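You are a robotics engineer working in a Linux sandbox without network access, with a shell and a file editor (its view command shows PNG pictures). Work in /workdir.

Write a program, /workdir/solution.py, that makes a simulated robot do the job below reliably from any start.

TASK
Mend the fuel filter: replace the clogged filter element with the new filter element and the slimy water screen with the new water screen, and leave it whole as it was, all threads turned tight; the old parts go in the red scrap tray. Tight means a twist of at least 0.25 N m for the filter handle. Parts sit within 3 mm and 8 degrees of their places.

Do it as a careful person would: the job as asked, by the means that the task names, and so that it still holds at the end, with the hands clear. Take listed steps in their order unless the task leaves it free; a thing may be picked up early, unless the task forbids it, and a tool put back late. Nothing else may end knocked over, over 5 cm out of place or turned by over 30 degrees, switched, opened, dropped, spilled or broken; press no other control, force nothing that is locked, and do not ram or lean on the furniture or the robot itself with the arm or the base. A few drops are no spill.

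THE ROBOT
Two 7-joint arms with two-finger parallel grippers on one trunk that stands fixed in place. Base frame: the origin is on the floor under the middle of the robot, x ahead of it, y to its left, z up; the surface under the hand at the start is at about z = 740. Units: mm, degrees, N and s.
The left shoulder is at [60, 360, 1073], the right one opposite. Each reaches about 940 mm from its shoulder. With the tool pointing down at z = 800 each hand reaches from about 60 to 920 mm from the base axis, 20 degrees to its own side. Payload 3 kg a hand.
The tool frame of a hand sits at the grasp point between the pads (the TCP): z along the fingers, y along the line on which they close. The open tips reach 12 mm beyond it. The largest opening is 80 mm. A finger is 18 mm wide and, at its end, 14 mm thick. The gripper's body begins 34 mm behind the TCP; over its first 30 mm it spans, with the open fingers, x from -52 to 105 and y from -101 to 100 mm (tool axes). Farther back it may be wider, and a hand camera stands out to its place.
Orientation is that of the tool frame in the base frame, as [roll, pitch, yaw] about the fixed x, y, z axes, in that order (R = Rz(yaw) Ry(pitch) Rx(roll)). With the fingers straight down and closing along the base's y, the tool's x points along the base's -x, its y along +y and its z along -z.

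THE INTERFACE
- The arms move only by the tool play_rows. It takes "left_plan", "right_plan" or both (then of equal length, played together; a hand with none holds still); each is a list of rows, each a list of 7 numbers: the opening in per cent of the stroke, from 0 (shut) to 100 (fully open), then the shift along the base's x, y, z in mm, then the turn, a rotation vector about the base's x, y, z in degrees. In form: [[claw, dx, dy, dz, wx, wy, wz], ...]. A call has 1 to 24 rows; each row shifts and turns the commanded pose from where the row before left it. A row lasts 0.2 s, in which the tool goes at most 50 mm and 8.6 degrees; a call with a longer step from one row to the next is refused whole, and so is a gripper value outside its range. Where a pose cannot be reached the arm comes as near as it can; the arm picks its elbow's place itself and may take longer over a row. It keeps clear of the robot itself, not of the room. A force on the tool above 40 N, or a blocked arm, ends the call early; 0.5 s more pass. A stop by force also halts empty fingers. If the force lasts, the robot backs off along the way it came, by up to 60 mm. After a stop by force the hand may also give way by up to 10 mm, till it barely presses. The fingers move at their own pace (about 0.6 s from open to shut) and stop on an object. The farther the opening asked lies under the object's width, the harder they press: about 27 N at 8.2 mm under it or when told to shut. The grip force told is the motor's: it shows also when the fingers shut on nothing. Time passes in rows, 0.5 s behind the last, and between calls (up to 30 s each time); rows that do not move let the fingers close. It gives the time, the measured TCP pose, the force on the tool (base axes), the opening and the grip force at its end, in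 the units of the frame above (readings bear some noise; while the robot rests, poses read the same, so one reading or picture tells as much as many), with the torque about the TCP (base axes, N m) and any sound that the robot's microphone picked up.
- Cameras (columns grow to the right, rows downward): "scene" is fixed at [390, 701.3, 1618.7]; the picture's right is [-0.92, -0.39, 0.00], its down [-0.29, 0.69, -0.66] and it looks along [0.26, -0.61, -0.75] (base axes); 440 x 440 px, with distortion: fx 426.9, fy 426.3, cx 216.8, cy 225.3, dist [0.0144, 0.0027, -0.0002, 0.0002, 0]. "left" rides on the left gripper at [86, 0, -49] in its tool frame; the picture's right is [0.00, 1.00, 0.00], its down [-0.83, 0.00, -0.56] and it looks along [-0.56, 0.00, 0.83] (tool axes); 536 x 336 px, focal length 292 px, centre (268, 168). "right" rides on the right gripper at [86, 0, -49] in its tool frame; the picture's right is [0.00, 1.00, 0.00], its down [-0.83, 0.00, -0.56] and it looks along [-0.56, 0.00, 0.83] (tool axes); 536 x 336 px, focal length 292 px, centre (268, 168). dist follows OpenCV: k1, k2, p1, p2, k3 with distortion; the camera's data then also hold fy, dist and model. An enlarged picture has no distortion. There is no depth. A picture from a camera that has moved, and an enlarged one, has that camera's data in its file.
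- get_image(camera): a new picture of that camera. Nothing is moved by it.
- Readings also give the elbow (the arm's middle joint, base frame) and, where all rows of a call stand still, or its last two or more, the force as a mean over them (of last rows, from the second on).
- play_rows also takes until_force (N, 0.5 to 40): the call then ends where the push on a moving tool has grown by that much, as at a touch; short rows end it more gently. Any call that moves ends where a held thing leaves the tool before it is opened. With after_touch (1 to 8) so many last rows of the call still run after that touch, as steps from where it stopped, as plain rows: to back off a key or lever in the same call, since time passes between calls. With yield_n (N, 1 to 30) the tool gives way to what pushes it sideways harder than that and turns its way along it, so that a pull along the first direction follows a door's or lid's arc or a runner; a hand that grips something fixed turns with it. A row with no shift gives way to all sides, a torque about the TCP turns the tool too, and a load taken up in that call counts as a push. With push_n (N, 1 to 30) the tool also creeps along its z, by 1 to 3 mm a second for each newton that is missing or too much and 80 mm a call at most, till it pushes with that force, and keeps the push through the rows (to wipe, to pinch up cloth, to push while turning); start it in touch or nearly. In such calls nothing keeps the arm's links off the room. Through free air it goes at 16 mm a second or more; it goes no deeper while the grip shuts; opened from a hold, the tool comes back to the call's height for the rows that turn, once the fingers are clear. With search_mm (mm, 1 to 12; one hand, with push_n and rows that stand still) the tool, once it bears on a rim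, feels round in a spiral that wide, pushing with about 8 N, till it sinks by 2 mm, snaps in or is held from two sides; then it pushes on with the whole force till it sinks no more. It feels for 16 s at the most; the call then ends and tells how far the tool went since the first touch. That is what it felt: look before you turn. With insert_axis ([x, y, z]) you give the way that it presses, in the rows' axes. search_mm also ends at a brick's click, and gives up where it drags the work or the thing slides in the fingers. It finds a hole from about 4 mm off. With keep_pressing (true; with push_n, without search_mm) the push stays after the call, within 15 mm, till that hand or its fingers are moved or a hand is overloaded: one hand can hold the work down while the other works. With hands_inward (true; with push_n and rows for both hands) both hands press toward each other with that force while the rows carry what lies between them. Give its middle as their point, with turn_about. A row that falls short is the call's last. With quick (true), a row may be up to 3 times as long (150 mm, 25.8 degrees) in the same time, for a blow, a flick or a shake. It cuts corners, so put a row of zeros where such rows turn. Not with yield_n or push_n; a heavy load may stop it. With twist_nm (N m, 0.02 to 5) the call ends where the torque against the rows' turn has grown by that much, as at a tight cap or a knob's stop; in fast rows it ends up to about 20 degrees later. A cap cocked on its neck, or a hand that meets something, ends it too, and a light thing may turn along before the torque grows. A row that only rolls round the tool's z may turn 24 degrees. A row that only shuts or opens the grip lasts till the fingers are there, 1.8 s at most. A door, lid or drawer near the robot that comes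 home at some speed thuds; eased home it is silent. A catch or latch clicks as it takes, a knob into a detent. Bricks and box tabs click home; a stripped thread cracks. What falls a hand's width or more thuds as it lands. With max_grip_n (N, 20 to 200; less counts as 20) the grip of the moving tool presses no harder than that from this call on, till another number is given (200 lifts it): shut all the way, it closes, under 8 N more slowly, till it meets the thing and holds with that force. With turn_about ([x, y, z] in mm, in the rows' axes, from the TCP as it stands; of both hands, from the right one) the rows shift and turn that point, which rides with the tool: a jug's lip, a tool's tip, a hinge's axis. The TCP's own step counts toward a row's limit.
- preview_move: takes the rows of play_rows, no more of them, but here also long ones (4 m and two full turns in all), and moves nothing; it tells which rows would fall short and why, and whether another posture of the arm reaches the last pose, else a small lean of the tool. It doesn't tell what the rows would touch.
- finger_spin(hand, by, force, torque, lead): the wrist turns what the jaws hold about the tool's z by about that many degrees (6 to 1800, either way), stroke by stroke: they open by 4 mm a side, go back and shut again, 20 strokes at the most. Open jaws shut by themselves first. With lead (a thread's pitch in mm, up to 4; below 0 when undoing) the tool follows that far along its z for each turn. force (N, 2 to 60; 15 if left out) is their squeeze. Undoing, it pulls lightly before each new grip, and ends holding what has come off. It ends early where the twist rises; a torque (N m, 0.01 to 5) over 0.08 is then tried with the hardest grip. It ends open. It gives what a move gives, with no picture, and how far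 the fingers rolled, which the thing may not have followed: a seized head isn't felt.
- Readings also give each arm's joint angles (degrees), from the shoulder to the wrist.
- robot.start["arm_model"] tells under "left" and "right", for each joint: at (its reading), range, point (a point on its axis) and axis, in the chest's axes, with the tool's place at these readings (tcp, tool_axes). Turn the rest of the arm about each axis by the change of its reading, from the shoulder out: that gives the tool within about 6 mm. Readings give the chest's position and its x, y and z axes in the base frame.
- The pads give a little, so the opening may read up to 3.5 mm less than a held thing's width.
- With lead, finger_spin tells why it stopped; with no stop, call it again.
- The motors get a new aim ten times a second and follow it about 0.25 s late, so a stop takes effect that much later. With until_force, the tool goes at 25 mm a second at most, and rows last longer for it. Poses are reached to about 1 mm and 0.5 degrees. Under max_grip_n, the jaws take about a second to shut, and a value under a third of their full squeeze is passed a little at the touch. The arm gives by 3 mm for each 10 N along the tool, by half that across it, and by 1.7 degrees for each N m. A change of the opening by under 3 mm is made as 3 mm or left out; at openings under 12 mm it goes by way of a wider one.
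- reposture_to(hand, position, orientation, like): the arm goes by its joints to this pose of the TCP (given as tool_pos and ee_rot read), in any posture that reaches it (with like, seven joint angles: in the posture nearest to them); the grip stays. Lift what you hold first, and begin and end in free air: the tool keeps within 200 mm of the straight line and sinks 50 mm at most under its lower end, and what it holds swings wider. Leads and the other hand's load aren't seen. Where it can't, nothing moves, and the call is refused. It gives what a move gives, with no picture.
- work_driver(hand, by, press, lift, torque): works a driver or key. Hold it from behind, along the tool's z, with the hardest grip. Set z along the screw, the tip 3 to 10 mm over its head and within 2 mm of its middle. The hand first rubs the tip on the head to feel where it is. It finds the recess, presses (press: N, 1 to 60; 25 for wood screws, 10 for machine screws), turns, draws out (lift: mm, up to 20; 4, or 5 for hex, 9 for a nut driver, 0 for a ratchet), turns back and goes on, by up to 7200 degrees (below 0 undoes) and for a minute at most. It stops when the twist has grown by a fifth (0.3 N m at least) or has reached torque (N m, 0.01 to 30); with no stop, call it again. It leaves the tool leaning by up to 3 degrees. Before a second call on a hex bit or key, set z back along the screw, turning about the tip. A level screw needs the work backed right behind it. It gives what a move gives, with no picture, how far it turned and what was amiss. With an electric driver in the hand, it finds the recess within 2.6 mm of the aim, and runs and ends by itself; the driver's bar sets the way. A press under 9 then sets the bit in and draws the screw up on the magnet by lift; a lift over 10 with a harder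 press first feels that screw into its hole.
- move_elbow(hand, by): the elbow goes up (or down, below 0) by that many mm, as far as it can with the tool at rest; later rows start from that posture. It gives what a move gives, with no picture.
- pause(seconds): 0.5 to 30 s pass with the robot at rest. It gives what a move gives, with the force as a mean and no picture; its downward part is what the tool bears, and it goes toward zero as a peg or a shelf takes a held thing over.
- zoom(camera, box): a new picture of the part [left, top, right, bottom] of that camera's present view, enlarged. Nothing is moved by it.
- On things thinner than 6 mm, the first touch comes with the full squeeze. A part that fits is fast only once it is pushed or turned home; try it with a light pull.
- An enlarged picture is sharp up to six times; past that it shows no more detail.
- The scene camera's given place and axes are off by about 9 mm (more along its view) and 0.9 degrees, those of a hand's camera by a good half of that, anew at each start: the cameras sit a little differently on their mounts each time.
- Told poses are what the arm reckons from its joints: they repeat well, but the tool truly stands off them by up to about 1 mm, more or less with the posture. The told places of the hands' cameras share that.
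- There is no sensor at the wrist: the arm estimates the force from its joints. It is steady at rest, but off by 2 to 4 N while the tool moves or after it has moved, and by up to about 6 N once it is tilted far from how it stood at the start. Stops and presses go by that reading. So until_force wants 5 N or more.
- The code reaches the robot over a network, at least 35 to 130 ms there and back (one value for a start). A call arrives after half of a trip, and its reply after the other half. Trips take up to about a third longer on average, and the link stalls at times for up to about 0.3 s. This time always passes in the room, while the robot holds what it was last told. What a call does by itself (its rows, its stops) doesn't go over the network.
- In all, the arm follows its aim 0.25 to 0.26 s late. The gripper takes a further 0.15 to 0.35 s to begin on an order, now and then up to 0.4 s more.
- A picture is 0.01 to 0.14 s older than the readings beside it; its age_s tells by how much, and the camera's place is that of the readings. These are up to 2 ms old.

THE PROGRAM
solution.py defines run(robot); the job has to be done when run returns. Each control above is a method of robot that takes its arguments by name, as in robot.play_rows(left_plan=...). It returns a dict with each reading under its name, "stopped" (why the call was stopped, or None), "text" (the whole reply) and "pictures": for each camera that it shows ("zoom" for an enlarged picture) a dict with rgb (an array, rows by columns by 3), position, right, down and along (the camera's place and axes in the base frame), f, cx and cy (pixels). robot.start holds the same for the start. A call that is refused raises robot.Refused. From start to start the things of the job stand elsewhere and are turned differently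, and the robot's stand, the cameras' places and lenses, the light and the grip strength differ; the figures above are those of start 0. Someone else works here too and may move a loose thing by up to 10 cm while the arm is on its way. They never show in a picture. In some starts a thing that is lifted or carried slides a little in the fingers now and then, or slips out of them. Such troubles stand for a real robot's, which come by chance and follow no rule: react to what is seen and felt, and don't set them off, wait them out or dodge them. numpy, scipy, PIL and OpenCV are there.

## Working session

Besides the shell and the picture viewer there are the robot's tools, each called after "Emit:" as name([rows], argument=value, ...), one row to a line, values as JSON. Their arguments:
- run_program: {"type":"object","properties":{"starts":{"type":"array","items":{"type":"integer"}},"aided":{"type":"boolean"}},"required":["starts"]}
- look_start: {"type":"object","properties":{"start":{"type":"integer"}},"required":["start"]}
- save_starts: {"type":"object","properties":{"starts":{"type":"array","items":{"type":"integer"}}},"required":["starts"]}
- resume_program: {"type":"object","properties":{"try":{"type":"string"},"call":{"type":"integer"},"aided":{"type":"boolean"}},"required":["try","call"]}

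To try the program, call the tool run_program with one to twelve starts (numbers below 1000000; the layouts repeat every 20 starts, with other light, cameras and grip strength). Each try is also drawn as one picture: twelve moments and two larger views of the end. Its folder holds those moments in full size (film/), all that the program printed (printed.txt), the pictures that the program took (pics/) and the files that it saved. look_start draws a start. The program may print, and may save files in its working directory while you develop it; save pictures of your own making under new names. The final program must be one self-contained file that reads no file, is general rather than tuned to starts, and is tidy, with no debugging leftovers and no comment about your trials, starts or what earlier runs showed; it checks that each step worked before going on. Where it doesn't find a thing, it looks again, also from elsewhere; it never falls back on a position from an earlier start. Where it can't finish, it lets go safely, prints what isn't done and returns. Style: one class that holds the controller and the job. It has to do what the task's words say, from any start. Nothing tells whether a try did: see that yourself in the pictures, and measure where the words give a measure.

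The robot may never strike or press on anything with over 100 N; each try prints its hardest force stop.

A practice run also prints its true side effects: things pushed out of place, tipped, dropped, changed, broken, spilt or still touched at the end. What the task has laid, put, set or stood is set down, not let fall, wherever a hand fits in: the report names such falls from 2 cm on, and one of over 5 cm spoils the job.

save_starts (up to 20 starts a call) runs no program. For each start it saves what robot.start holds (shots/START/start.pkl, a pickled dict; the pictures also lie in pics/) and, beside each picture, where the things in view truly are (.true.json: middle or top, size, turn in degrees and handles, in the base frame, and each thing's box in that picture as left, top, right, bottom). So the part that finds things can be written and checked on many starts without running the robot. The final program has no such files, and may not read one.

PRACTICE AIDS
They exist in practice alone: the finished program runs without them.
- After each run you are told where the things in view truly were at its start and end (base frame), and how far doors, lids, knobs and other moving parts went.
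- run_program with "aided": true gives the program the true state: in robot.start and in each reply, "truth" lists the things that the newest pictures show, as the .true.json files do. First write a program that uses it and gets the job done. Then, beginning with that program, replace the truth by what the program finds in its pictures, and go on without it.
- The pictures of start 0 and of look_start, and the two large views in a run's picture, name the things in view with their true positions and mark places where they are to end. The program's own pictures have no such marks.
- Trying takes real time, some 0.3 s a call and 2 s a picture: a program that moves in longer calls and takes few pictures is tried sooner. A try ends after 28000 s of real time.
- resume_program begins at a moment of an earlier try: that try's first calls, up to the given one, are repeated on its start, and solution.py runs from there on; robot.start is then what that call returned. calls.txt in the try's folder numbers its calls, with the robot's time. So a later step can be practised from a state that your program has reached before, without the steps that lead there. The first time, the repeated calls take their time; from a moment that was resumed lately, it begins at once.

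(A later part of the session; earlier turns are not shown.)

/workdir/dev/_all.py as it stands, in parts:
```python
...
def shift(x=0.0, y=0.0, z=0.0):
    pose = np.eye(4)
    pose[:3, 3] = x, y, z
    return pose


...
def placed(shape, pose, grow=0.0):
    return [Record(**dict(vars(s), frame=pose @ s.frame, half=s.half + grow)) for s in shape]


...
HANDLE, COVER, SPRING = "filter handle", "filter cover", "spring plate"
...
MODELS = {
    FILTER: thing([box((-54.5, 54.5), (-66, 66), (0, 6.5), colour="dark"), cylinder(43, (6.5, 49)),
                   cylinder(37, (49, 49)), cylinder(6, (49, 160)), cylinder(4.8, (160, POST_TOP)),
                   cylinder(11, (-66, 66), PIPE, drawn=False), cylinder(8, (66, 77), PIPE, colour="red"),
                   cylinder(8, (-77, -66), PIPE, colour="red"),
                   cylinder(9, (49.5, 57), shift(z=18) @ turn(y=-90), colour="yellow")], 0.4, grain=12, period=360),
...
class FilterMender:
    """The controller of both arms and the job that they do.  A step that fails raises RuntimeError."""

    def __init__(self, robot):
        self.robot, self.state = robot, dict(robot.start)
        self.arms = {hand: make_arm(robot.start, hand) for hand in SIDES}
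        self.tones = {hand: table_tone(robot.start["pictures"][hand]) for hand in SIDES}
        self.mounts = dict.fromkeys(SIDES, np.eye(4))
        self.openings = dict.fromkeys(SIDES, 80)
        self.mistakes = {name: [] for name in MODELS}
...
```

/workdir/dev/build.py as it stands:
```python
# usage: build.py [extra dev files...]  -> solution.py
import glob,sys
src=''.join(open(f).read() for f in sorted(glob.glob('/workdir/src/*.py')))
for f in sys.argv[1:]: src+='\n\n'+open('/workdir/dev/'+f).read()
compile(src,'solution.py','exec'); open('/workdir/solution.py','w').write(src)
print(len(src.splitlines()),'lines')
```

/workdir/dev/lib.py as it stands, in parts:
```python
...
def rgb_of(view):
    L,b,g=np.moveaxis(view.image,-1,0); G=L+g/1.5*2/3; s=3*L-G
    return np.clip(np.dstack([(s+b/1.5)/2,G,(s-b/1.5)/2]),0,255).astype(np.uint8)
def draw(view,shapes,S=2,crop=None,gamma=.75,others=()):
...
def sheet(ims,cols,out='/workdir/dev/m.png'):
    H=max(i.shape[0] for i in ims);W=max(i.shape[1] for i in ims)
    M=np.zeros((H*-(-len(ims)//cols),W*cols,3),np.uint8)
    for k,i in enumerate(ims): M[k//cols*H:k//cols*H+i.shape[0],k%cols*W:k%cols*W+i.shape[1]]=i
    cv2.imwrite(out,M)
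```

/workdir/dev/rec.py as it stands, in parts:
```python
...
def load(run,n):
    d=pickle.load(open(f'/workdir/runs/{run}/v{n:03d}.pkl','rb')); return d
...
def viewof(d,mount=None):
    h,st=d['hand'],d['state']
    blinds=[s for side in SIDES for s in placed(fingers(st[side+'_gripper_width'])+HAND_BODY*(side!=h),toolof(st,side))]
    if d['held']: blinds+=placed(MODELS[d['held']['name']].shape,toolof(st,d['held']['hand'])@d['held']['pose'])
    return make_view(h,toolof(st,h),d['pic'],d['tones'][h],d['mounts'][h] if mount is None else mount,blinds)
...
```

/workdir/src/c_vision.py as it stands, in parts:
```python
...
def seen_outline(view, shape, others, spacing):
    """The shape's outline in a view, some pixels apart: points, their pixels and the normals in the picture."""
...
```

View /workdir/dev/m.png

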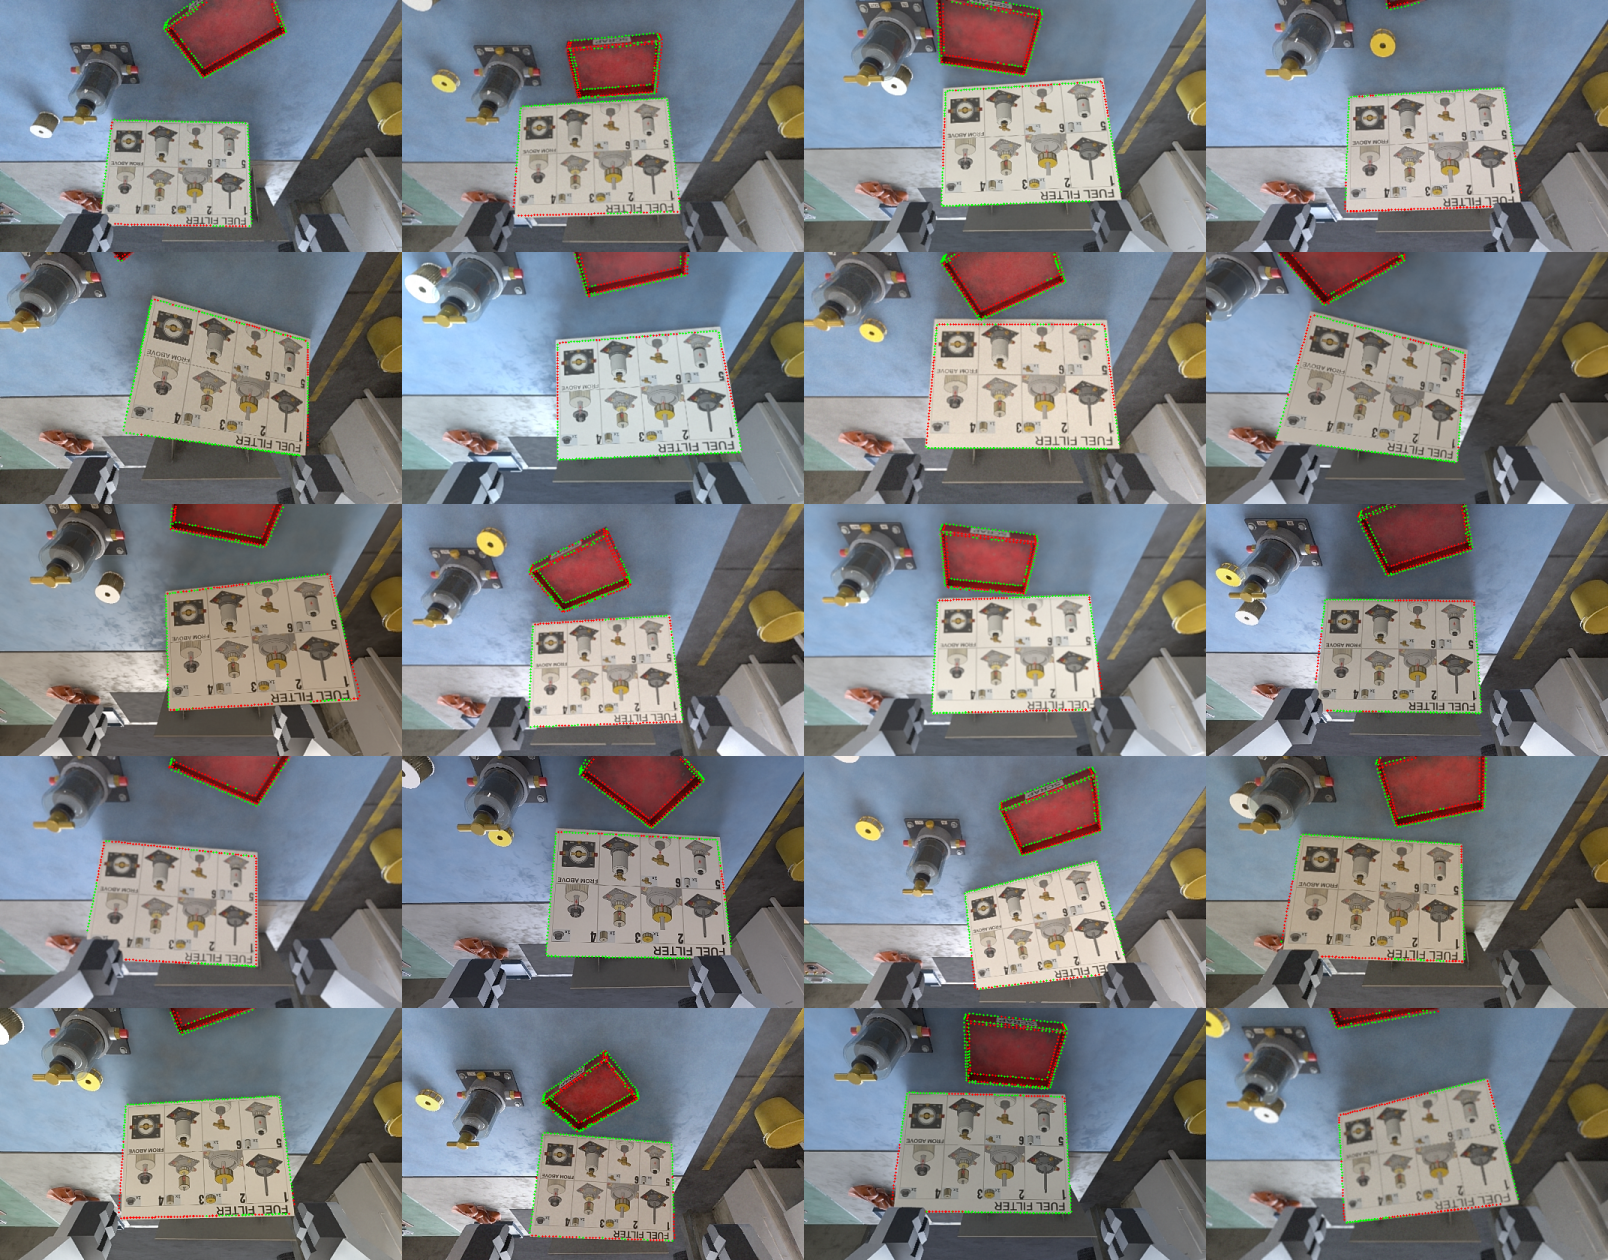

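```bash
cd /workdir && export OMP_NUM_THREADS=1 OPENBLAS_NUM_THREADS=1 && python dev/build.py log.py && python -m pyflakes solution.py 2>/dev/null | head; (python dev/tplan.py > dev/tplan.out 2>&1 &)
```

```text
1587 lines
```

Emit:
run_program(starts=[40,41,42,43,44,45,46,47,48,49,50,51], aided=true)

```text
start 40: the program ran to its end; ended at 4751 s after 2921 calls; force stops 0; side effects: none; picture: runs/020_start40/film.png
truly, at the start (base frame, mm): new water screen middle [546.0, -2.0, 752.0], turned 167.0 degrees; new filter element middle [927.0, -231.0, 768.0], turned 175.0 degrees; spring plate middle [740.0, 10.0, 871.0], turned -90.0 degrees; filter cover middle [740.0, 10.0, 841.0], turned -90.0 degrees; filter handle middle [740.0, 10.0, 915.0], turned -90.0 degrees; clogged filter element middle [740.0, 10.0, 834.0], turned -90.0 degrees; slimy water screen middle [740.0, 10.0, 794.0], turned -90.0 degrees; red scrap tray top [646.0, 285.0, 744.0], turned -57.0 degrees
truly, at the end (base frame, mm): new water screen middle [740.0, 10.0, 794.0], turned 169.0 degrees; new filter element middle [740.0, 10.0, 834.0], turned 169.0 degrees; spring plate middle [741.0, 11.0, 871.0], turned -90.0 degrees; filter cover middle [519.0, -370.0, 799.0], turned -90.0 degrees; filter handle middle [460.0, -110.0, 754.0], turned 104.0 degrees; clogged filter element middle [675.0, 239.0, 772.0], turned -90.0 degrees; slimy water screen middle [630.0, 307.0, 756.0], turned -89.0 degrees; red scrap tray top [646.0, 285.0, 744.0], turned -57.0 degrees
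Mishap: the filter cover is not where it was expected.
Mishap: the filter cover is nowhere to be seen.
Mishap: the filter cover is nowhere to be seen.
Mishap: the filter cover is nowhere to be seen.
Mishap: the filter cover is nowhere to be seen.
Mishap: the filter cover is nowhere to be seen.
Mishap: the filter cover is nowhere to be seen.
Mishap: the filter cover is nowhere to be seen.
Mishap: the filter cover is nowhere to be seen.
Mishap: the filter cover is nowhere to be seen.
Mishap: the filter cover is nowhere to be seen.
Mishap: the filter cover is nowhere to be seen.
Mishap: the filter cover is nowhere to be seen.
Mishap: the filter cover is nowhere to be seen.
Mishap: the filter cover is nowhere to be seen.
Mishap: the filter cover is not where it was expected.
Mishap: the filter cover is nowhere to be seen.
Mishap: the filter cover is nowhere to be seen.
Mishap: the filter cover is nowhere to be seen.
Mishap: the filter cover is nowhere to be seen.
Mishap: the filter cover is nowhere to be seen.
Mishap: the filter cover is nowhere to be seen.
Mishap: the filter cover is nowhere to be seen.
Mishap: the filter cover is nowhere to be seen.
Mishap: the filter cover is nowhere to be seen.
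Mishap: the filter cover is nowhere to be seen.
Mishap: the filter cover is nowhere to be seen.
Mishap: the filter cover is nowhere to be seen.
Mishap: the filter cover is nowhere to be seen.
Mishap: the filter cover is nowhere to be seen.
Mishap: the filter cover is nowhere to be seen.
Mishap: the filter cover is nowhere to be seen.
Mishap: the filter cover is nowhere to be seen.
Mishap: the filter cover is nowhere to be seen.
Mishap: the filter cover is nowhere to be seen.
Mishap: the filter cover is nowhere to be seen.
Mishap: the filter cover is nowhere to be seen.
Giving up. Not done: take the filter cover to the post; take the filter handle to the post; tighten the handle

start 41: the program ran to its end; ended at 814 s after 507 calls; force stops 0; side effects: none; picture: runs/020_start41/film.png
truly, at the start (base frame, mm): new water screen middle [776.0, -162.0, 752.0], turned 116.0 degrees; new filter element middle [563.0, -83.0, 768.0], turned 113.0 degrees; spring plate middle [740.0, 10.0, 871.0], turned -90.0 degrees; filter cover middle [740.0, 10.0, 841.0], turned -90.0 degrees; filter handle middle [740.0, 10.0, 915.0], turned -90.0 degrees; clogged filter element middle [740.0, 10.0, 834.0], turned -90.0 degrees; slimy water screen middle [740.0, 10.0, 794.0], turned -90.0 degrees; red scrap tray top [737.0, 263.0, 744.0], turned -85.0 degrees
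truly, at the end (base frame, mm): new water screen middle [740.0, 11.0, 794.0], turned 116.0 degrees; new filter element middle [740.0, 10.0, 834.0], turned 110.0 degrees; spring plate middle [741.0, 10.0, 871.0], turned -90.0 degrees; filter cover middle [740.0, 10.0, 841.0], turned -90.0 degrees; filter handle middle [740.0, 10.0, 915.0], turned 58.0 degrees; clogged filter element middle [741.0, 213.0, 772.0], turned -90.0 degrees; slimy water screen middle [735.0, 294.0, 756.0], turned -79.0 degrees; red scrap tray top [737.0, 263.0, 744.0], turned -85.0 degrees
The filter is mended and tight, and the old parts are in the scrap tray.

start 42: the program ran to its end; ended at 949 s after 577 calls; force stops 0; side effects: none; picture: runs/020_start42/film.png
truly, at the start (base frame, mm): new water screen middle [548.0, -161.0, 752.0], turned 7.0 degrees; new filter element middle [752.0, -28.0, 768.0], turned -169.0 degrees; spring plate middle [640.0, 10.0, 871.0], turned -90.0 degrees; filter cover middle [640.0, 10.0, 841.0], turned -90.0 degrees; filter handle middle [640.0, 10.0, 915.0], turned -90.0 degrees; clogged filter element middle [640.0, 10.0, 834.0], turned -90.0 degrees; slimy water screen middle [640.0, 10.0, 794.0], turned -90.0 degrees; red scrap tray top [657.0, 198.0, 744.0], turned -100.0 degrees
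truly, at the end (base frame, mm): new water screen middle [639.0, 11.0, 794.0], turned 4.0 degrees; new filter element middle [640.0, 11.0, 834.0], turned -176.0 degrees; spring plate middle [640.0, 11.0, 871.0], turned -84.0 degrees; filter cover middle [641.0, 10.0, 841.0], turned -83.0 degrees; filter handle middle [640.0, 10.0, 915.0], turned 54.0 degrees; clogged filter element middle [665.0, 253.0, 772.0], turned -90.0 degrees; slimy water screen middle [652.0, 175.0, 756.0], turned -94.0 degrees; red scrap tray top [657.0, 198.0, 744.0], turned -100.0 degrees
Mishap: the spring plate is not in the fingers.
Mishap: the spring plate is not in the fingers.
Mishap: neither hand can take the spring plate.
Mishap: neither hand can take the spring plate.
The filter is mended and tight, and the old parts are in the scrap tray.

start 43: the program ran to its end; ended at 4573 s after 2763 calls; force stops 0; side effects: none; picture: runs/020_start43/film.png
truly, at the start (base frame, mm): new water screen middle [681.0, 193.0, 752.0], turned 93.0 degrees; new filter element middle [519.0, 27.0, 768.0], turned -53.0 degrees; spring plate middle [640.0, 60.0, 871.0], turned -90.0 degrees; filter cover middle [640.0, 60.0, 841.0], turned -90.0 degrees; filter handle middle [640.0, 60.0, 915.0], turned -90.0 degrees; clogged filter element middle [640.0, 60.0, 834.0], turned -90.0 degrees; slimy water screen middle [640.0, 60.0, 794.0], turned -90.0 degrees; red scrap tray top [513.0, 292.0, 744.0], turned -77.0 degrees; scrap tray middle [513.0, 292.0, 757.0], turned -77.0 degrees
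truly, at the end (base frame, mm): new water screen middle [640.0, 60.0, 794.0], turned 130.0 degrees; new filter element middle [640.0, 60.0, 834.0], turned -54.0 degrees; spring plate middle [640.0, 60.0, 871.0], turned -91.0 degrees; filter cover middle [847.0, -105.0, 799.0], turned -129.0 degrees; filter handle middle [700.0, 330.0, 754.0], turned 93.0 degrees; clogged filter element middle [525.0, 238.0, 772.0], turned -89.0 degrees; slimy water screen middle [508.0, 316.0, 756.0], turned -85.0 degrees; red scrap tray top [513.0, 292.0, 744.0], turned -77.0 degrees; scrap tray middle [513.0, 292.0, 757.0], turned -77.0 degrees
Mishap: something is in the way of the spring plate.
Mishap: the new water screen does not go down the post.
Mishap: the new water screen does not go down the post.
Mishap: the new water screen does not go down the post.
Mishap: the new water screen does not go down the post.
Mishap: the new water screen does not go down the post.
Mishap: the new water screen does not go down the post.
Mishap: the new water screen does not go down the post.
Mishap: the new water screen does not go down the post.
Mishap: the new water screen does not go down the post.
Mishap: the new water screen does not go down the post.
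Mishap: neither hand can take the spring plate.
Mishap: the filter cover is not where it was expected.
Mishap: the fingers missed the filter cover.
Mishap: the filter cover has moved.
Mishap: the filter cover has moved.
Mishap: the fingers missed the filter cover.
Mishap: the fingers missed the filter cover.
Mishap: the fingers missed the filter cover.
Mishap: the fingers missed the filter cover.
Mishap: the fingers missed the filter cover.
Mishap: the fingers missed the filter cover.
Mishap: the fingers missed the filter cover.
Mishap: the fingers missed the filter cover.
Mishap: the filter cover has moved.
Mishap: the filter cover is not where it was expected.
Mishap: the fingers missed the filter cover.
Mishap: the filter cover is not where it was expected.
Mishap: the filter cover is nowhere to be seen.
Mishap: the filter cover is nowhere to be seen.
Mishap: the fingers missed the filter cover.
Mishap: the fingers missed the filter cover.
Mishap: the filter cover is not where it was expected.
Mishap: the fingers missed the filter cover.
Mishap: the fingers missed the filter cover.
Mishap: the fingers missed the filter cover.
Mishap: the fingers missed the filter cover.
Mishap: the fingers missed the filter cover.
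Giving up. Not done: take the filter cover to the post; take the filter handle to the post; tighten the handle

start 44: the program ran to its end; ended at 822 s after 525 calls; force stops 0; side effects: none; picture: runs/020_start44/film.png
truly, at the start (base frame, mm): new water screen middle [621.0, -314.0, 752.0], turned 37.0 degrees; new filter element middle [515.0, -148.0, 768.0], turned -96.0 degrees; spring plate middle [640.0, -40.0, 871.0], turned -90.0 degrees; filter cover middle [640.0, -40.0, 841.0], turned -90.0 degrees; filter handle middle [640.0, -40.0, 915.0], turned -90.0 degrees; clogged filter element middle [640.0, -40.0, 834.0], turned -90.0 degrees; slimy water screen middle [640.0, -40.0, 794.0], turned -90.0 degrees; red scrap tray top [498.0, 139.0, 744.0], turned -58.0 degrees
truly, at the end (base frame, mm): new water screen middle [640.0, -39.0, 794.0], turned 36.0 degrees; new filter element middle [640.0, -39.0, 834.0], turned -96.0 degrees; spring plate middle [640.0, -40.0, 871.0], turned -89.0 degrees; filter cover middle [639.0, -40.0, 841.0], turned -89.0 degrees; filter handle middle [640.0, -40.0, 915.0], turned -115.0 degrees; clogged filter element middle [510.0, 117.0, 772.0], turned -90.0 degrees; slimy water screen middle [454.0, 195.0, 771.0], turned 31.0 degrees; red scrap tray top [498.0, 139.0, 744.0], turned -58.0 degrees; scrap tray middle [498.0, 139.0, 757.0], turned -58.0 degrees
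The filter is mended and tight, and the old parts are in the scrap tray.

start 45: the program ran to its end; ended at 3953 s after 2693 calls; force stops 1, the hardest at 40 N; side effects: none; picture: runs/020_start45/film.png
truly, at the start (base frame, mm): new water screen middle [702.0, -311.0, 752.0], turned -159.0 degrees; new filter element middle [659.0, -102.0, 768.0], turned 130.0 degrees; spring plate middle [640.0, 10.0, 871.0], turned -90.0 degrees; filter cover middle [640.0, 10.0, 841.0], turned -90.0 degrees; filter handle middle [640.0, 10.0, 915.0], turned -90.0 degrees; clogged filter element middle [640.0, 10.0, 834.0], turned -90.0 degrees; slimy water screen middle [640.0, 10.0, 794.0], turned -90.0 degrees; red scrap tray top [592.0, 292.0, 744.0], turned -77.0 degrees; scrap tray middle [592.0, 292.0, 757.0], turned -77.0 degrees; leaflet middle [895.0, 342.0, 873.0], turned -84.0 degrees
truly, at the end (base frame, mm): new water screen middle [639.0, 10.0, 794.0], turned -154.0 degrees; new filter element middle [639.0, 10.0, 834.0], turned 135.0 degrees; spring plate middle [639.0, 10.0, 871.0], turned -90.0 degrees; filter cover middle [531.0, -421.0, 799.0], turned -95.0 degrees; filter handle middle [450.0, 10.0, 754.0], turned 94.0 degrees; clogged filter element middle [604.0, 240.0, 772.0], turned -87.0 degrees; slimy water screen middle [582.0, 317.0, 756.0], turned -86.0 degrees; red scrap tray top [592.0, 291.0, 744.0], turned -77.0 degrees; scrap tray middle [592.0, 291.0, 757.0], turned -77.0 degrees
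solution.py:589: RuntimeWarning: Mean of empty slice.
  return (seen * (shown - neutral)).mean(2).sum(0) / (seen.mean(2).sum(0) + 0.3)
  ret = um.true_divide(
Mishap: the filter cover is not where it was expected.
Mishap: the filter cover is not where it was expected.
Mishap: the filter cover is nowhere to be seen.
Mishap: the filter cover is nowhere to be seen.
Mishap: the filter cover is nowhere to be seen.
Mishap: the filter cover is nowhere to be seen.
Mishap: the filter cover is nowhere to be seen.
Mishap: the filter cover is nowhere to be seen.
Mishap: the filter cover is nowhere to be seen.
Mishap: the filter cover is nowhere to be seen.
Mishap: the filter cover is nowhere to be seen.
Mishap: the filter cover is nowhere to be seen.
Mishap: the filter cover is nowhere to be seen.
Mishap: the filter cover is nowhere to be seen.
Mishap: the filter cover is nowhere to be seen.
Mishap: the filter cover is nowhere to be seen.
Mishap: the filter cover is nowhere to be seen.
Mishap: the filter cover is nowhere to be seen.
Mishap: the filter cover is nowhere to be seen.
Mishap: the filter cover is nowhere to be seen.
Mishap: the filter cover is nowhere to be seen.
Mishap: the filter cover is nowhere to be seen.
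Mishap: the filter cover is nowhere to be seen.
Mishap: the filter cover is nowhere to be seen.
Mishap: the filter cover is nowhere to be seen.
Mishap: the filter cover is nowhere to be seen.
Mishap: the filter cover is nowhere to be seen.
Mishap: the filter cover is nowhere to be seen.
Mishap: the filter cover is nowhere to be seen.
Mishap: the filter cover is nowhere to be seen.
Mishap: the filter cover is nowhere to be seen.
Mishap: the filter cover is nowhere to be seen.
Mishap: the filter cover is nowhere to be seen.
Mishap: the filter cover is nowhere to be seen.
Mishap: the filter cover is nowhere to be seen.
Mishap: the filter cover is nowhere to be seen.
Mishap: the filter cover is nowhere to be seen.
Giving up. Not done: take the filter cover to the post; take the filter handle to the post; tighten the handle

start 46: the program ran to its end; ended at 1093 s after 672 calls; force stops 0; side effects: none; picture: runs/020_start46/film.png
truly, at the start (base frame, mm): new water screen middle [779.0, -92.0, 752.0], turned -156.0 degrees; new filter element middle [585.0, -183.0, 768.0], turned -110.0 degrees; spring plate middle [640.0, -40.0, 871.0], turned -90.0 degrees; filter cover middle [640.0, -40.0, 841.0], turned -90.0 degrees; filter handle middle [640.0, -40.0, 915.0], turned -90.0 degrees; clogged filter element middle [640.0, -40.0, 834.0], turned -90.0 degrees; slimy water screen middle [640.0, -40.0, 794.0], turned -90.0 degrees; red scrap tray top [627.0, 237.0, 744.0], turned -63.0 degrees; scrap tray middle [627.0, 237.0, 757.0], turned -63.0 degrees; leaflet middle [847.0, 276.0, 873.0], turned -90.0 degrees
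truly, at the end (base frame, mm): new water screen middle [640.0, -39.0, 794.0], turned -153.0 degrees; new filter element middle [640.0, -40.0, 834.0], turned -120.0 degrees; spring plate middle [639.0, -40.0, 871.0], turned -45.0 degrees; filter cover middle [641.0, -40.0, 841.0], turned -85.0 degrees; filter handle middle [640.0, -40.0, 915.0], turned -126.0 degrees; clogged filter element middle [629.0, 178.0, 772.0], turned -90.0 degrees; slimy water screen middle [580.0, 289.0, 771.0], turned 14.0 degrees; red scrap tray top [627.0, 237.0, 744.0], turned -63.0 degrees
Mishap: the fingers missed the filter cover.
The filter is mended and tight, and the old parts are in the scrap tray.

start 47: the program ran to its end; ended at 4857 s after 2842 calls; force stops 0; side effects: none; picture: runs/020_start47/film.png
truly, at the start (base frame, mm): new water screen middle [652.0, -261.0, 752.0], turned -8.0 degrees; new filter element middle [557.0, -209.0, 768.0], turned 67.0 degrees; spring plate middle [640.0, -90.0, 871.0], turned -90.0 degrees; filter cover middle [640.0, -90.0, 841.0], turned -90.0 degrees; filter handle middle [640.0, -90.0, 915.0], turned -90.0 degrees; clogged filter element middle [640.0, -90.0, 834.0], turned -90.0 degrees; slimy water screen middle [640.0, -90.0, 794.0], turned -90.0 degrees; red scrap tray top [597.0, 114.0, 744.0], turned -62.0 degrees; scrap tray middle [597.0, 114.0, 757.0], turned -62.0 degrees
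truly, at the end (base frame, mm): new water screen middle [641.0, -90.0, 794.0], turned 37.0 degrees; new filter element middle [639.0, -90.0, 834.0], turned 71.0 degrees; spring plate middle [641.0, -90.0, 871.0], turned -90.0 degrees; filter cover middle [810.0, -361.0, 799.0], turned -90.0 degrees; filter handle middle [459.0, 291.0, 754.0], turned 89.0 degrees; clogged filter element middle [571.0, 164.0, 772.0], turned -90.0 degrees; slimy water screen middle [611.0, 95.0, 756.0], turned -49.0 degrees; red scrap tray top [597.0, 114.0, 744.0], turned -62.0 degrees
Mishap: the fingers missed the filter cover.
Mishap: the filter cover has moved.
Mishap: the fingers missed the filter cover.
Mishap: the filter cover is not where it was expected.
Mishap: the filter cover is not where it was expected.
Mishap: the filter cover is nowhere to be seen.
Mishap: the filter cover is not where it was expected.
Mishap: the filter cover is nowhere to be seen.
Mishap: the filter cover is nowhere to be seen.
Mishap: the fingers missed the filter cover.
Mishap: the fingers missed the filter cover.
Mishap: the filter cover is nowhere to be seen.
Mishap: the filter cover is nowhere to be seen.
Mishap: the filter cover is nowhere to be seen.
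Mishap: the fingers missed the filter cover.
Mishap: the fingers missed the filter cover.
Mishap: the filter cover is nowhere to be seen.
Mishap: the filter cover is nowhere to be seen.
Mishap: the fingers missed the filter cover.
Mishap: the fingers missed the filter cover.
Mishap: the filter cover is nowhere to be seen.
Mishap: the filter cover is nowhere to be seen.
Mishap: the filter cover is not where it was expected.
Mishap: the filter cover is not where it was expected.
Mishap: the filter cover is nowhere to be seen.
Mishap: the fingers missed the filter cover.
Mishap: the filter cover is nowhere to be seen.
Mishap: the filter cover is nowhere to be seen.
Mishap: the filter cover is nowhere to be seen.
Mishap: the fingers missed the filter cover.
Mishap: the filter cover is nowhere to be seen.
Mishap: the filter cover is nowhere to be seen.
Mishap: the fingers missed the filter cover.
Mishap: the filter cover has moved.
Mishap: the fingers missed the filter cover.
Mishap: the filter cover is nowhere to be seen.
Mishap: the filter cover is nowhere to be seen.
Giving up. Not done: take the filter cover to the post; take the filter handle to the post; tighten the handle

start 48: the program ran to its end; ended at 4761 s after 2787 calls; force stops 0; side effects: none; picture: runs/020_start48/film.png
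truly, at the start (base frame, mm): new water screen middle [417.0, -204.0, 752.0], turned 70.0 degrees; new filter element middle [770.0, 21.0, 768.0], turned -27.0 degrees; spring plate middle [640.0, 10.0, 871.0], turned -90.0 degrees; filter cover middle [640.0, 10.0, 841.0], turned -90.0 degrees; filter handle middle [640.0, 10.0, 915.0], turned -90.0 degrees; clogged filter element middle [640.0, 10.0, 834.0], turned -90.0 degrees; slimy water screen middle [640.0, 10.0, 794.0], turned -90.0 degrees; red scrap tray top [576.0, 296.0, 744.0], turned -101.0 degrees; scrap tray middle [576.0, 296.0, 757.0], turned -101.0 degrees
truly, at the end (base frame, mm): new water screen middle [639.0, 11.0, 794.0], turned 78.0 degrees; new filter element middle [640.0, 11.0, 834.0], turned -19.0 degrees; spring plate middle [640.0, 11.0, 871.0], turned -90.0 degrees; filter cover middle [791.0, -190.0, 799.0], turned -90.0 degrees; filter handle middle [450.0, 9.0, 754.0], turned 92.0 degrees; clogged filter element middle [566.0, 242.0, 772.0], turned -89.0 degrees; slimy water screen middle [581.0, 322.0, 756.0], turned -94.0 degrees; red scrap tray top [576.0, 296.0, 744.0], turned -101.0 degrees; scrap tray middle [576.0, 296.0, 757.0], turned -101.0 degrees
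Mishap: the filter cover is not where it was expected.
Mishap: the filter cover is not where it was expected.
Mishap: the filter cover is nowhere to be seen.
solution.py:589: RuntimeWarning: Mean of empty slice.
  return (seen * (shown - neutral)).mean(2).sum(0) / (seen.mean(2).sum(0) + 0.3)
  ret = um.true_divide(
Mishap: the filter cover is not where it was expected.
Mishap: the filter cover is nowhere to be seen.
Mishap: the filter cover is nowhere to be seen.
Mishap: the filter cover is nowhere to be seen.
Mishap: the filter cover is nowhere to be seen.
Mishap: the filter cover is nowhere to be seen.
Mishap: the filter cover is nowhere to be seen.
Mishap: the filter cover is nowhere to be seen.
Mishap: the filter cover is nowhere to be seen.
Mishap: the filter cover is nowhere to be seen.
Mishap: the filter cover is nowhere to be seen.
Mishap: the filter cover is nowhere to be seen.
Mishap: the filter cover is nowhere to be seen.
Mishap: the filter cover is nowhere to be seen.
Mishap: the filter cover is nowhere to be seen.
Mishap: the filter cover is not where it was expected.
Mishap: the filter cover is nowhere to be seen.
Mishap: the filter cover is nowhere to be seen.
Mishap: the filter cover is nowhere to be seen.
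Mishap: the filter cover is nowhere to be seen.
Mishap: the filter cover is nowhere to be seen.
Mishap: the filter cover is nowhere to be seen.
Mishap: the filter cover is nowhere to be seen.
Mishap: the filter cover is nowhere to be seen.
Mishap: the filter cover is nowhere to be seen.
Mishap: the filter cover is nowhere to be seen.
Mishap: the filter cover is nowhere to be seen.
Mishap: the filter cover is nowhere to be seen.
Mishap: the filter cover is nowhere to be seen.
Mishap: the filter cover is nowhere to be seen.
Mishap: the filter cover is nowhere to be seen.
Mishap: the filter cover is nowhere to be seen.
Mishap: the filter cover is nowhere to be seen.
Mishap: the filter cover is nowhere to be seen.
Giving up. Not done: take the filter cover to the post; take the filter handle to the post; tighten the handle

start 49: the program ran to its end; ended at 2447 s after 1426 calls; force stops 0; side effects: none; picture: runs/020_start49/film.png
truly, at the start (base frame, mm): new water screen middle [666.0, -2.0, 752.0], turned 110.0 degrees; new filter element middle [854.0, -196.0, 768.0], turned 60.0 degrees; spring plate middle [740.0, -90.0, 871.0], turned -90.0 degrees; filter cover middle [740.0, -90.0, 841.0], turned -90.0 degrees; filter handle middle [740.0, -90.0, 915.0], turned -90.0 degrees; clogged filter element middle [740.0, -90.0, 834.0], turned -90.0 degrees; slimy water screen middle [740.0, -90.0, 794.0], turned -90.0 degrees; red scrap tray top [742.0, 189.0, 744.0], turned -63.0 degrees; scrap tray middle [742.0, 189.0, 757.0], turned -63.0 degrees
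truly, at the end (base frame, mm): new water screen middle [739.0, -89.0, 794.0], turned 114.0 degrees; new filter element middle [740.0, -90.0, 834.0], turned 52.0 degrees; spring plate middle [740.0, -89.0, 871.0], turned -86.0 degrees; filter cover middle [521.0, -470.0, 799.0], turned -90.0 degrees; filter handle middle [740.0, -90.0, 915.0], turned 90.0 degrees; clogged filter element middle [765.0, 144.0, 772.0], turned -94.0 degrees; slimy water screen middle [728.0, 215.0, 756.0], turned -94.0 degrees; red scrap tray top [742.0, 189.0, 744.0], turned -63.0 degrees
Mishap: the filter cover is not where it was expected.
Mishap: the filter cover has moved.
Mishap: the filter cover is not where it was expected.
Mishap: the filter cover is not where it was expected.
Mishap: the filter cover is nowhere to be seen.
Mishap: the filter cover is nowhere to be seen.
Mishap: the filter cover is nowhere to be seen.
Mishap: the filter cover is nowhere to be seen.
Mishap: the filter cover is nowhere to be seen.
Mishap: the filter cover is nowhere to be seen.
Mishap: the filter cover is nowhere to be seen.
Mishap: the filter cover is nowhere to be seen.
Mishap: the filter cover is nowhere to be seen.
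Mishap: the fingers missed the filter cover.
The filter is mended and tight, and the old parts are in the scrap tray.

start 50: the program ran to its end; ended at 1347 s after 830 calls; force stops 0; side effects: none; picture: runs/020_start50/film.png
truly, at the start (base frame, mm): new water screen middle [648.0, -284.0, 752.0], turned -166.0 degrees; new filter element middle [782.0, -119.0, 768.0], turned 19.0 degrees; spring plate middle [690.0, -40.0, 871.0], turned -90.0 degrees; filter cover middle [690.0, -40.0, 841.0], turned -90.0 degrees; filter handle middle [690.0, -40.0, 915.0], turned -90.0 degrees; clogged filter element middle [690.0, -40.0, 834.0], turned -90.0 degrees; slimy water screen middle [690.0, -40.0, 794.0], turned -90.0 degrees; red scrap tray top [719.0, 202.0, 744.0], turned -97.0 degrees; scrap tray middle [719.0, 202.0, 757.0], turned -97.0 degrees
truly, at the end (base frame, mm): new water screen middle [690.0, -41.0, 794.0], turned -169.0 degrees; new filter element middle [690.0, -41.0, 834.0], turned 21.0 degrees; spring plate middle [690.0, -40.0, 871.0], turned -90.0 degrees; filter cover middle [830.0, -300.0, 799.0], turned -89.0 degrees; filter handle middle [690.0, -40.0, 915.0], turned 104.0 degrees; clogged filter element middle [713.0, 151.0, 772.0], turned -90.0 degrees; slimy water screen middle [722.0, 230.0, 756.0], turned -153.0 degrees; red scrap tray top [719.0, 202.0, 744.0], turned -97.0 degrees
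Mishap: the filter cover is not where it was expected.
Mishap: the filter cover is not where it was expected.
Mishap: the filter cover is nowhere to be seen.
Mishap: the filter cover has moved.
Mishap: the fingers missed the filter cover.
The filter is mended and tight, and the old parts are in the scrap tray.

start 51: the program ran to its end; ended at 1138 s after 675 calls; force stops 0; side effects: none; picture: runs/020_start51/film.png
truly, at the start (base frame, mm): new water screen middle [766.0, -209.0, 752.0], turned -79.0 degrees; new filter element middle [878.0, -211.0, 768.0], turned -121.0 degrees; spring plate middle [690.0, -40.0, 871.0], turned -90.0 degrees; filter cover middle [690.0, -40.0, 841.0], turned -90.0 degrees; filter handle middle [690.0, -40.0, 915.0], turned -90.0 degrees; clogged filter element middle [690.0, -40.0, 834.0], turned -90.0 degrees; slimy water screen middle [690.0, -40.0, 794.0], turned -90.0 degrees; red scrap tray top [653.0, 257.0, 744.0], turned -70.0 degrees; scrap tray middle [653.0, 257.0, 757.0], turned -70.0 degrees
truly, at the end (base frame, mm): new water screen middle [690.0, -40.0, 794.0], turned -66.0 degrees; new filter element middle [690.0, -39.0, 834.0], turned -121.0 degrees; spring plate middle [691.0, -39.0, 871.0], turned -89.0 degrees; filter cover middle [690.0, -39.0, 841.0], turned -88.0 degrees; filter handle middle [690.0, -40.0, 915.0], turned 39.0 degrees; clogged filter element middle [671.0, 199.0, 772.0], turned -90.0 degrees; slimy water screen middle [643.0, 283.0, 756.0], turned -107.0 degrees; red scrap tray top [656.0, 250.0, 744.0], turned -70.0 degrees
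Mishap: the new water screen is not where it was expected.
Mishap: the filter cover is not where it was expected.
Mishap: the filter cover is not where it was expected.
The filter is mended and tight, and the old parts are in the scrap tray.
```

```bash
cd /workdir && cat dev/tplan.out | cut -c1-260 | grep -n 'NONE\|!!' ; for s in 40 41 42 43 44 45 46 47 48 49 50 51; do echo "== $s"; grep -E 'cover' runs/020_start$s/log.txt | grep -E 'rec|MISHAP' | head -9 | sed 's/filter cover//; s/RuntimeError//' | cut -c1-120; done
```

```text
8:27 12s |han>No l0/0 470,290|cov>ta r0/105 810,-250|pla>ta r0/0 670,-400|ele>sc l50/15|scr>sc l25/30|scr>po NONE|scr>ta r50/105 460,-440|scr>po r50/-60|ele>po r50/-49|pla>po r0/-120|cov>po r0/105|han>po l0/180|han>No l0/180
13:32 1s |han>No l0/0 !!StopIteration()
14:33 14s |han>No l0/0 460,60|cov>ta r0/0 780,-190|pla>ta r0/165 450,-280|ele>sc l50/30|scr>sc l25/-60|scr>po NONE|scr>ta r0/-41 660,-280|scr>po r50/60|ele>po r50/-49|pla>po r0/165|cov>po r0/120|han>po l0/180|han>No l0/-180
17:36 24s |han>No l0/0 460,10|cov>ta r0/0 7s 800,-220|pla>ta l0/150 4s 740,170|ele>sc l50/15|scr>sc l25/0|scr>po NONE|scr>ta r0/-43 670,-300|scr>po r50/60|ele>po r50/45|pla>po l0/150|cov>po r0/-150|han>po l0/180|han>No l0/-180
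== 40
  rec v25  n=1 s=0.91 at [741.1   9.6 840.7] err [ 1.1 -0.4 -0.   0.3]
  rec v27  n=1 s=0.36 at [ 519.7 -369.4  799.3] err [0.7 0.6 0.5 0. ]
  rec v31  n=2 s=0.13 at [740.4   9.8 836.3] err [221.4 379.8  37.5   0.2]
  rec v33  n=2 s=0.39 at [738.   13.2 840.4] err [219.  383.2  41.7   8.1]
  rec v34  n=1 s=0.49 at [ 518.1 -370.   799.3] err [-0.9 -0.   0.5  0. ]
  rec v35  n=1 s=0.05 at [1009.3  408.2  799.3] err [490.3 778.2   0.  180. ]
  rec v36  n=1 s=0.11 at [1000.9  389.   799.2] err [481.9 759.    0.5   0. ]
  rec v37  n=1 s=0.47 at [ 518.1 -370.   799.3] err [-0.9  0.   0.5  0. ]
  rec v41  n=2 s=0.09 at [740.2   9.6 833.4] err [221.2 379.6  34.6   0.3]
== 41
  rec v71  n=1 s=0.87 at [741.3  10.4 840.6] err [ 1.3  0.4 -0.1  0.3]
  rec v73  n=1 s=0.45 at [ 520.4 -371.4  799.2] err [ 0.4 -1.4  0.5  0. ]
  rec v109  n=1 s=0.47 at [ 521.6 -369.8  799.3] err [1.6 0.2 0.5 0. ]
  rec v111  n=1 s=0.81 at [741.5  10.8 837.1] err [ 1.5  0.8 -3.6  0.2]
== 42
  rec v25  n=1 s=0.85 at [641.3  10.5 843.3] err [1.3 0.5 2.6 0.3]
  rec v27  n=1 s=0.43 at [ 780.6 -207.3  799.2] err [1.6 0.7 0.5 0. ]
  rec v31  n=2 s=0.07 at [641.3   9.7 834.9] err [-137.7  217.7   36.1    0.3]
  rec v33  n=2 s=0.30 at [638.6   7.6 839.7] err [-140.4  215.6   40.9    7.5]
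  rec v35  n=2 s=0.49 at [ 779.1 -206.1  799.3] err [0.1 1.9 0.6 0. ]
  rec v36  n=1 s=0.05 at [441.2 573.9 799.2] err [-337.8  781.9    0.5    0. ]
  rec v37  n=1 s=0.07 at [493.4 584.9 775.5] err [-285.4  793.   -23.5   90. ]
  rec v38  n=1 s=0.06 at [469.7 574.8 799.3] err [-309.3  782.8    0.5    0. ]
  rec v42  n=2 s=0.10 at [641.1   9.5 835.4] err [-137.9  217.5   36.7    0.3]
== 43
  rec v25  n=1 s=0.89 at [640.2  60.3 839.9] err [ 0.2  0.3 -0.9  0.1]
  rec v27  n=1 s=0.42 at [ 789.1 -139.2  799.3] err [0.1 0.8 0.5 0. ]
  rec v31  n=2 s=0.08 at [641.2  60.2 831.6] err [-147.8  200.2   32.9    0.4]
  rec v33  n=2 s=0.24 at [637.4  56.6 840.9] err [-151.6  196.6   42.2    7. ]
  rec v34  n=1 s=0.13 at [527.  644.8 775.5] err [-261.8  785.   -23.5   90. ]
  rec v35  n=1 s=0.29 at [681.8 649.6 775.5] err [-107.   789.6  -23.5   90. ]
  rec v36  n=1 s=0.09 at [606.  621.2 799.2] err [-183.   761.2    0.5    0. ]
  rec v37  n=1 s=0.16 at [743.1 649.3 775.5] err [-45.7 789.4 -23.5  90. ]
  rec v41  n=2 s=0.10 at [640.5  60.4 832.5] err [-148.5  200.4   33.8    0.2]
== 44
  rec v26  n=1 s=0.81 at [639.9 -38.6 841.1] err [-0.1  1.4  0.3  0.6]
  rec v28  n=1 s=0.46 at [ 801.  -229.3  799.3] err [-0.   1.7  0.5  0. ]
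  rec v32  n=2 s=0.38 at [ 797.  -228.4  799.3] err [-4.   2.6  0.5  0. ]
  rec v33  n=1 s=0.26 at [801.9 516.6 775.5] err [  0.8 747.8 -23.5  90. ]
  rec v34  n=1 s=0.27 at [835.7 516.2 775.5] err [ 34.7 747.4 -23.5  90. ]
  rec v35  n=1 s=0.05 at [693.  526.6 799.3] err [-108.   757.6    0.5    0. ]
  rec v36  n=1 s=0.18 at [777.2 537.  775.5] err [-24.  768.1 -23.5  90. ]
  rec v44  n=2 s=0.38 at [ 796.9 -228.3  799.3] err [-4.1  2.7  0.5  0. ]
  rec v45  n=1 s=0.23 at [802.  516.5 775.5] err [  0.9 747.7 -23.5  90. ]
== 45
  rec v29  n=1 s=0.83 at [639.6   9.9 840.1] err [-0.4 -0.1 -0.6  0.5]
  rec v31  n=1 s=0.41 at [ 530.5 -421.6  799.3] err [-0.5 -0.6  0.5  0. ]
  rec v35  n=2 s=0.09 at [640.   11.1 832.1] err [109.  432.1  33.4   0.3]
  rec v37  n=2 s=0.29 at [637.    7.3 841. ] err [106.  428.3  42.2   9.2]
  rec v38  n=1 s=0.39 at [773.9 593.2 775.5] err [ 242.8 1014.5  -23.5   90. ]
  rec v39  n=1 s=0.48 at [ 528.2 -420.   799.3] err [-2.8  1.   0.5  0. ]
  rec v40  n=1 s=0.36 at [763.1 588.7 775.5] err [ 232.  1010.   -23.5   90. ]
  rec v41  n=1 s=0.24 at [739.  580.2 775.5] err [ 207.9 1001.4  -23.5   90. ]
  rec v45  n=2 s=0.10 at [639.5  10.3 832.8] err [108.5 431.3  34.    0.1]
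== 46
  rec v24  n=1 s=0.93 at [639.8 -40.4 840.4] err [-0.2 -0.4 -0.3  0.5]
  rec v26  n=1 s=0.40 at [ 769.7 -280.1  799.3] err [-0.3 -1.1  0.5  0. ]
  rec v30  n=2 s=0.10 at [639.6 -39.6 835.5] err [-130.4  239.4   36.7    0.1]
  rec v32  n=2 s=0.28 at [637.3 -36.9 840.5] err [-132.7  242.1   41.8    7.1]
  rec v33  n=1 s=0.17 at [679.  518.8 775.5] err [-91.1 798.1 -23.5  90. ]
  rec v34  n=1 s=0.63 at [ 767.1 -278.9  799.3] err [-2.9  0.1  0.5  0. ]
  rec v36  n=2 s=0.28 at [765.5 185.5 775.5] err [ -4.5 464.7 -23.5  90. ]
  rec v37  n=1 s=0.12 at [661.9 513.4 775.5] err [-108.2  792.6  -23.5   90. ]
  rec v41  n=2 s=0.09 at [639.8 -39.8 832.9] err [-130.2  239.2   34.2    0. ]
== 47
  rec v33  n=1 s=1.00 at [639.7 -89.3 840.7] err [-0.3  0.7 -0.   0.3]
  rec v35  n=1 s=0.41 at [ 810.3 -359.6  799.3] err [0.3 1.4 0.5 0. ]
  rec v39  n=2 s=0.17 at [638.8 -90.  832.9] err [-171.2  271.    34.2    0.4]
  rec v41  n=2 s=0.42 at [636.3 -85.6 840.5] err [-173.7  275.4   41.7    8.3]
  rec v42  n=1 s=0.35 at [916.  464.9 775.5] err [105.9 826.1 -23.5  90. ]
  rec v43  n=1 s=0.41 at [977.1 467.7 775.5] err [167.1 829.  -23.5  90. ]
  rec v44  n=1 s=0.41 at [941.  466.  775.5] err [131.  827.3 -23.5  90. ]
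  rec v45  n=1 s=0.37 at [1006.9  469.1  775.5] err [196.9 830.3 -23.5  90. ]
  rec v49  n=2 s=0.12 at [640.5 -90.2 834.9] err [-169.5  270.8   36.2    0.4]
== 48
  rec v24  n=1 s=0.98 at [639.8   9.  839.7] err [-0.2 -1.  -1.1  0.3]
  rec v26  n=1 s=0.40 at [ 791.3 -191.   799.3] err [ 0.3 -1.   0.5  0. ]
  rec v30  n=2 s=0.08 at [639.9   9.7 832.2] err [-151.1  199.7   33.5    0.1]
  rec v32  n=2 s=0.31 at [636.9   6.8 840.1] err [-154.1  196.8   41.3    7.5]
  rec v33  n=1 s=0.26 at [780.8 572.4 775.5] err [-10.3 762.6 -23.5  90. ]
  rec v34  n=1 s=0.14 at [803.8 568.9 775.5] err [ 12.8 759.2 -23.5  90. ]
  rec v35  n=1 s=0.21 at [703.8 598.  775.5] err [-87.3 788.3 -23.5  90. ]
  rec v36  n=1 s=0.20 at [729.  593.6 775.5] err [-62.1 783.8 -23.5  90. ]
  rec v40  n=2 s=0.07 at [639.3   9.1 833.5] err [-151.7  199.1   34.7    0.2]
== 49
  rec v25  n=1 s=0.81 at [740.  -88.5 840.4] err [ 0.   1.5 -0.4  0.4]
  rec v27  n=1 s=0.34 at [ 520.9 -468.7  799.3] err [-0.1  1.3  0.5  0. ]
  rec v31  n=2 s=0.13 at [739.2 -89.5 832. ] err [218.2 380.5  33.2   0.4]
  rec v33  n=2 s=0.22 at [736.2 -85.3 839.6] err [215.2 384.6  40.8   6.2]
  rec v34  n=1 s=0.46 at [ 519.  -467.4  799.3] err [-2.   2.6  0.5  0. ]
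  rec v35  n=1 s=0.24 at [859.4 495.5 775.5] err [338.4 965.8 -23.5  90. ]
  rec v36  n=1 s=0.45 at [ 519.  -467.3  799.3] err [-2.   2.7  0.5  0. ]
  rec v37  n=1 s=0.31 at [891.8 501.6 775.5] err [370.7 971.9 -23.5  90. ]
  rec v41  n=2 s=0.14 at [740.3 -89.2 830.9] err [219.4 380.8  32.2   0.4]
== 50
  rec v24  n=1 s=0.85 at [690.5 -39.9 840.3] err [ 0.4  0.1 -0.4  0.4]
  rec v26  n=1 s=0.36 at [ 830.2 -300.2  799.2] err [ 0.2 -0.2  0.5  0. ]
  rec v30  n=2 s=0.09 at [690.2 -40.1 832.8] err [-139.8  259.9   34.     0. ]
  rec v32  n=2 s=0.27 at [686.5 -41.1 840.6] err [-143.5  258.8   41.8    8.2]
  rec v33  n=1 s=0.36 at [838.1 529.8 775.5] err [  8.1 830.1 -23.5  90. ]
  rec v34  n=1 s=0.27 at [821.3 525.7 775.5] err [ -8.7 826.  -23.5  90. ]
  rec v35  n=1 s=0.29 at [869.9 516.9 775.5] err [ 40.  817.2 -23.5  90. ]
  rec v36  n=1 s=0.31 at [914.7 517.4 775.5] err [ 84.7 817.6 -23.5  90. ]
  rec v40  n=2 s=0.09 at [690.8 -40.1 832.4] err [-139.2  259.9   33.7    0.2]
== 51
  rec v25  n=1 s=0.84 at [691.1 -40.5 840.8] err [ 1.1 -0.5  0.   0.2]
  rec v27  n=1 s=0.37 at [ 751.7 -400.1  799.3] err [ 0.7 -1.1  0.5  0. ]
  rec v31  n=2 s=0.32 at [690.7 -40.3 834.9] err [-60.3 358.7  36.1   0.2]
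  rec v33  n=2 s=0.46 at [687.  -36.7 841.1] err [-64.  362.3  42.3   7.6]
  rec v34  n=1 s=0.60 at [ 749.9 -399.3  799.3] err [-1.1 -0.3  0.5  0. ]
  rec v35  n=1 s=0.63 at [ 749.9 -399.4  799.3] err [-1.1 -0.4  0.5  0. ]
  rec v36  n=1 s=0.17 at [ 862.2 -427.8  799.3] err [111.2 -28.8   0.  180. ]
  rec v37  n=1 s=0.17 at [ 862.4 -428.3  799.3] err [111.4 -29.3   0.  180. ]
  rec v41  n=2 s=0.11 at [690.8 -39.5 832.1] err [-60.2 359.5  33.4   0.2]
```

```bash
cd /workdir && export OMP_NUM_THREADS=1 OPENBLAS_NUM_THREADS=1 && cat > dev/t.py <<'E'
exec(open('/workdir/dev/rec.py').read())
ims=[]
for s,n in [(40,27),(41,73),(42,27),(43,27),(40,34),(42,35),(45,39),(46,34),(51,34),(44,32),(49,34),(41,109)]:
    d=load(f'020_start{s}',n); v=viewof(d); t=d['truth'][COVER]; p=shift(*t['centre'][:2],740)
    sh=placed(MODELS[COVER].shape,p)
    a=draw(v,[sh],3,crop=260); 
    px=seen_outline(v,sh,[],4)[1]; c=(px.min(0)+px.max(0))/2; r=max(np.ptp(px,axis=0).max()/2*1.3,20/3)
    b=cv2.warpAffine(rgb_of(v),np.array([[1,0,r-c[0]],[0,1,r-c[1]]])*260/(2*r),(260,260),flags=cv2.INTER_CUBIC)
    ims+=[b,a]
sheet(ims,6)
E
python dev/t.py
```

```text
(no output)
```

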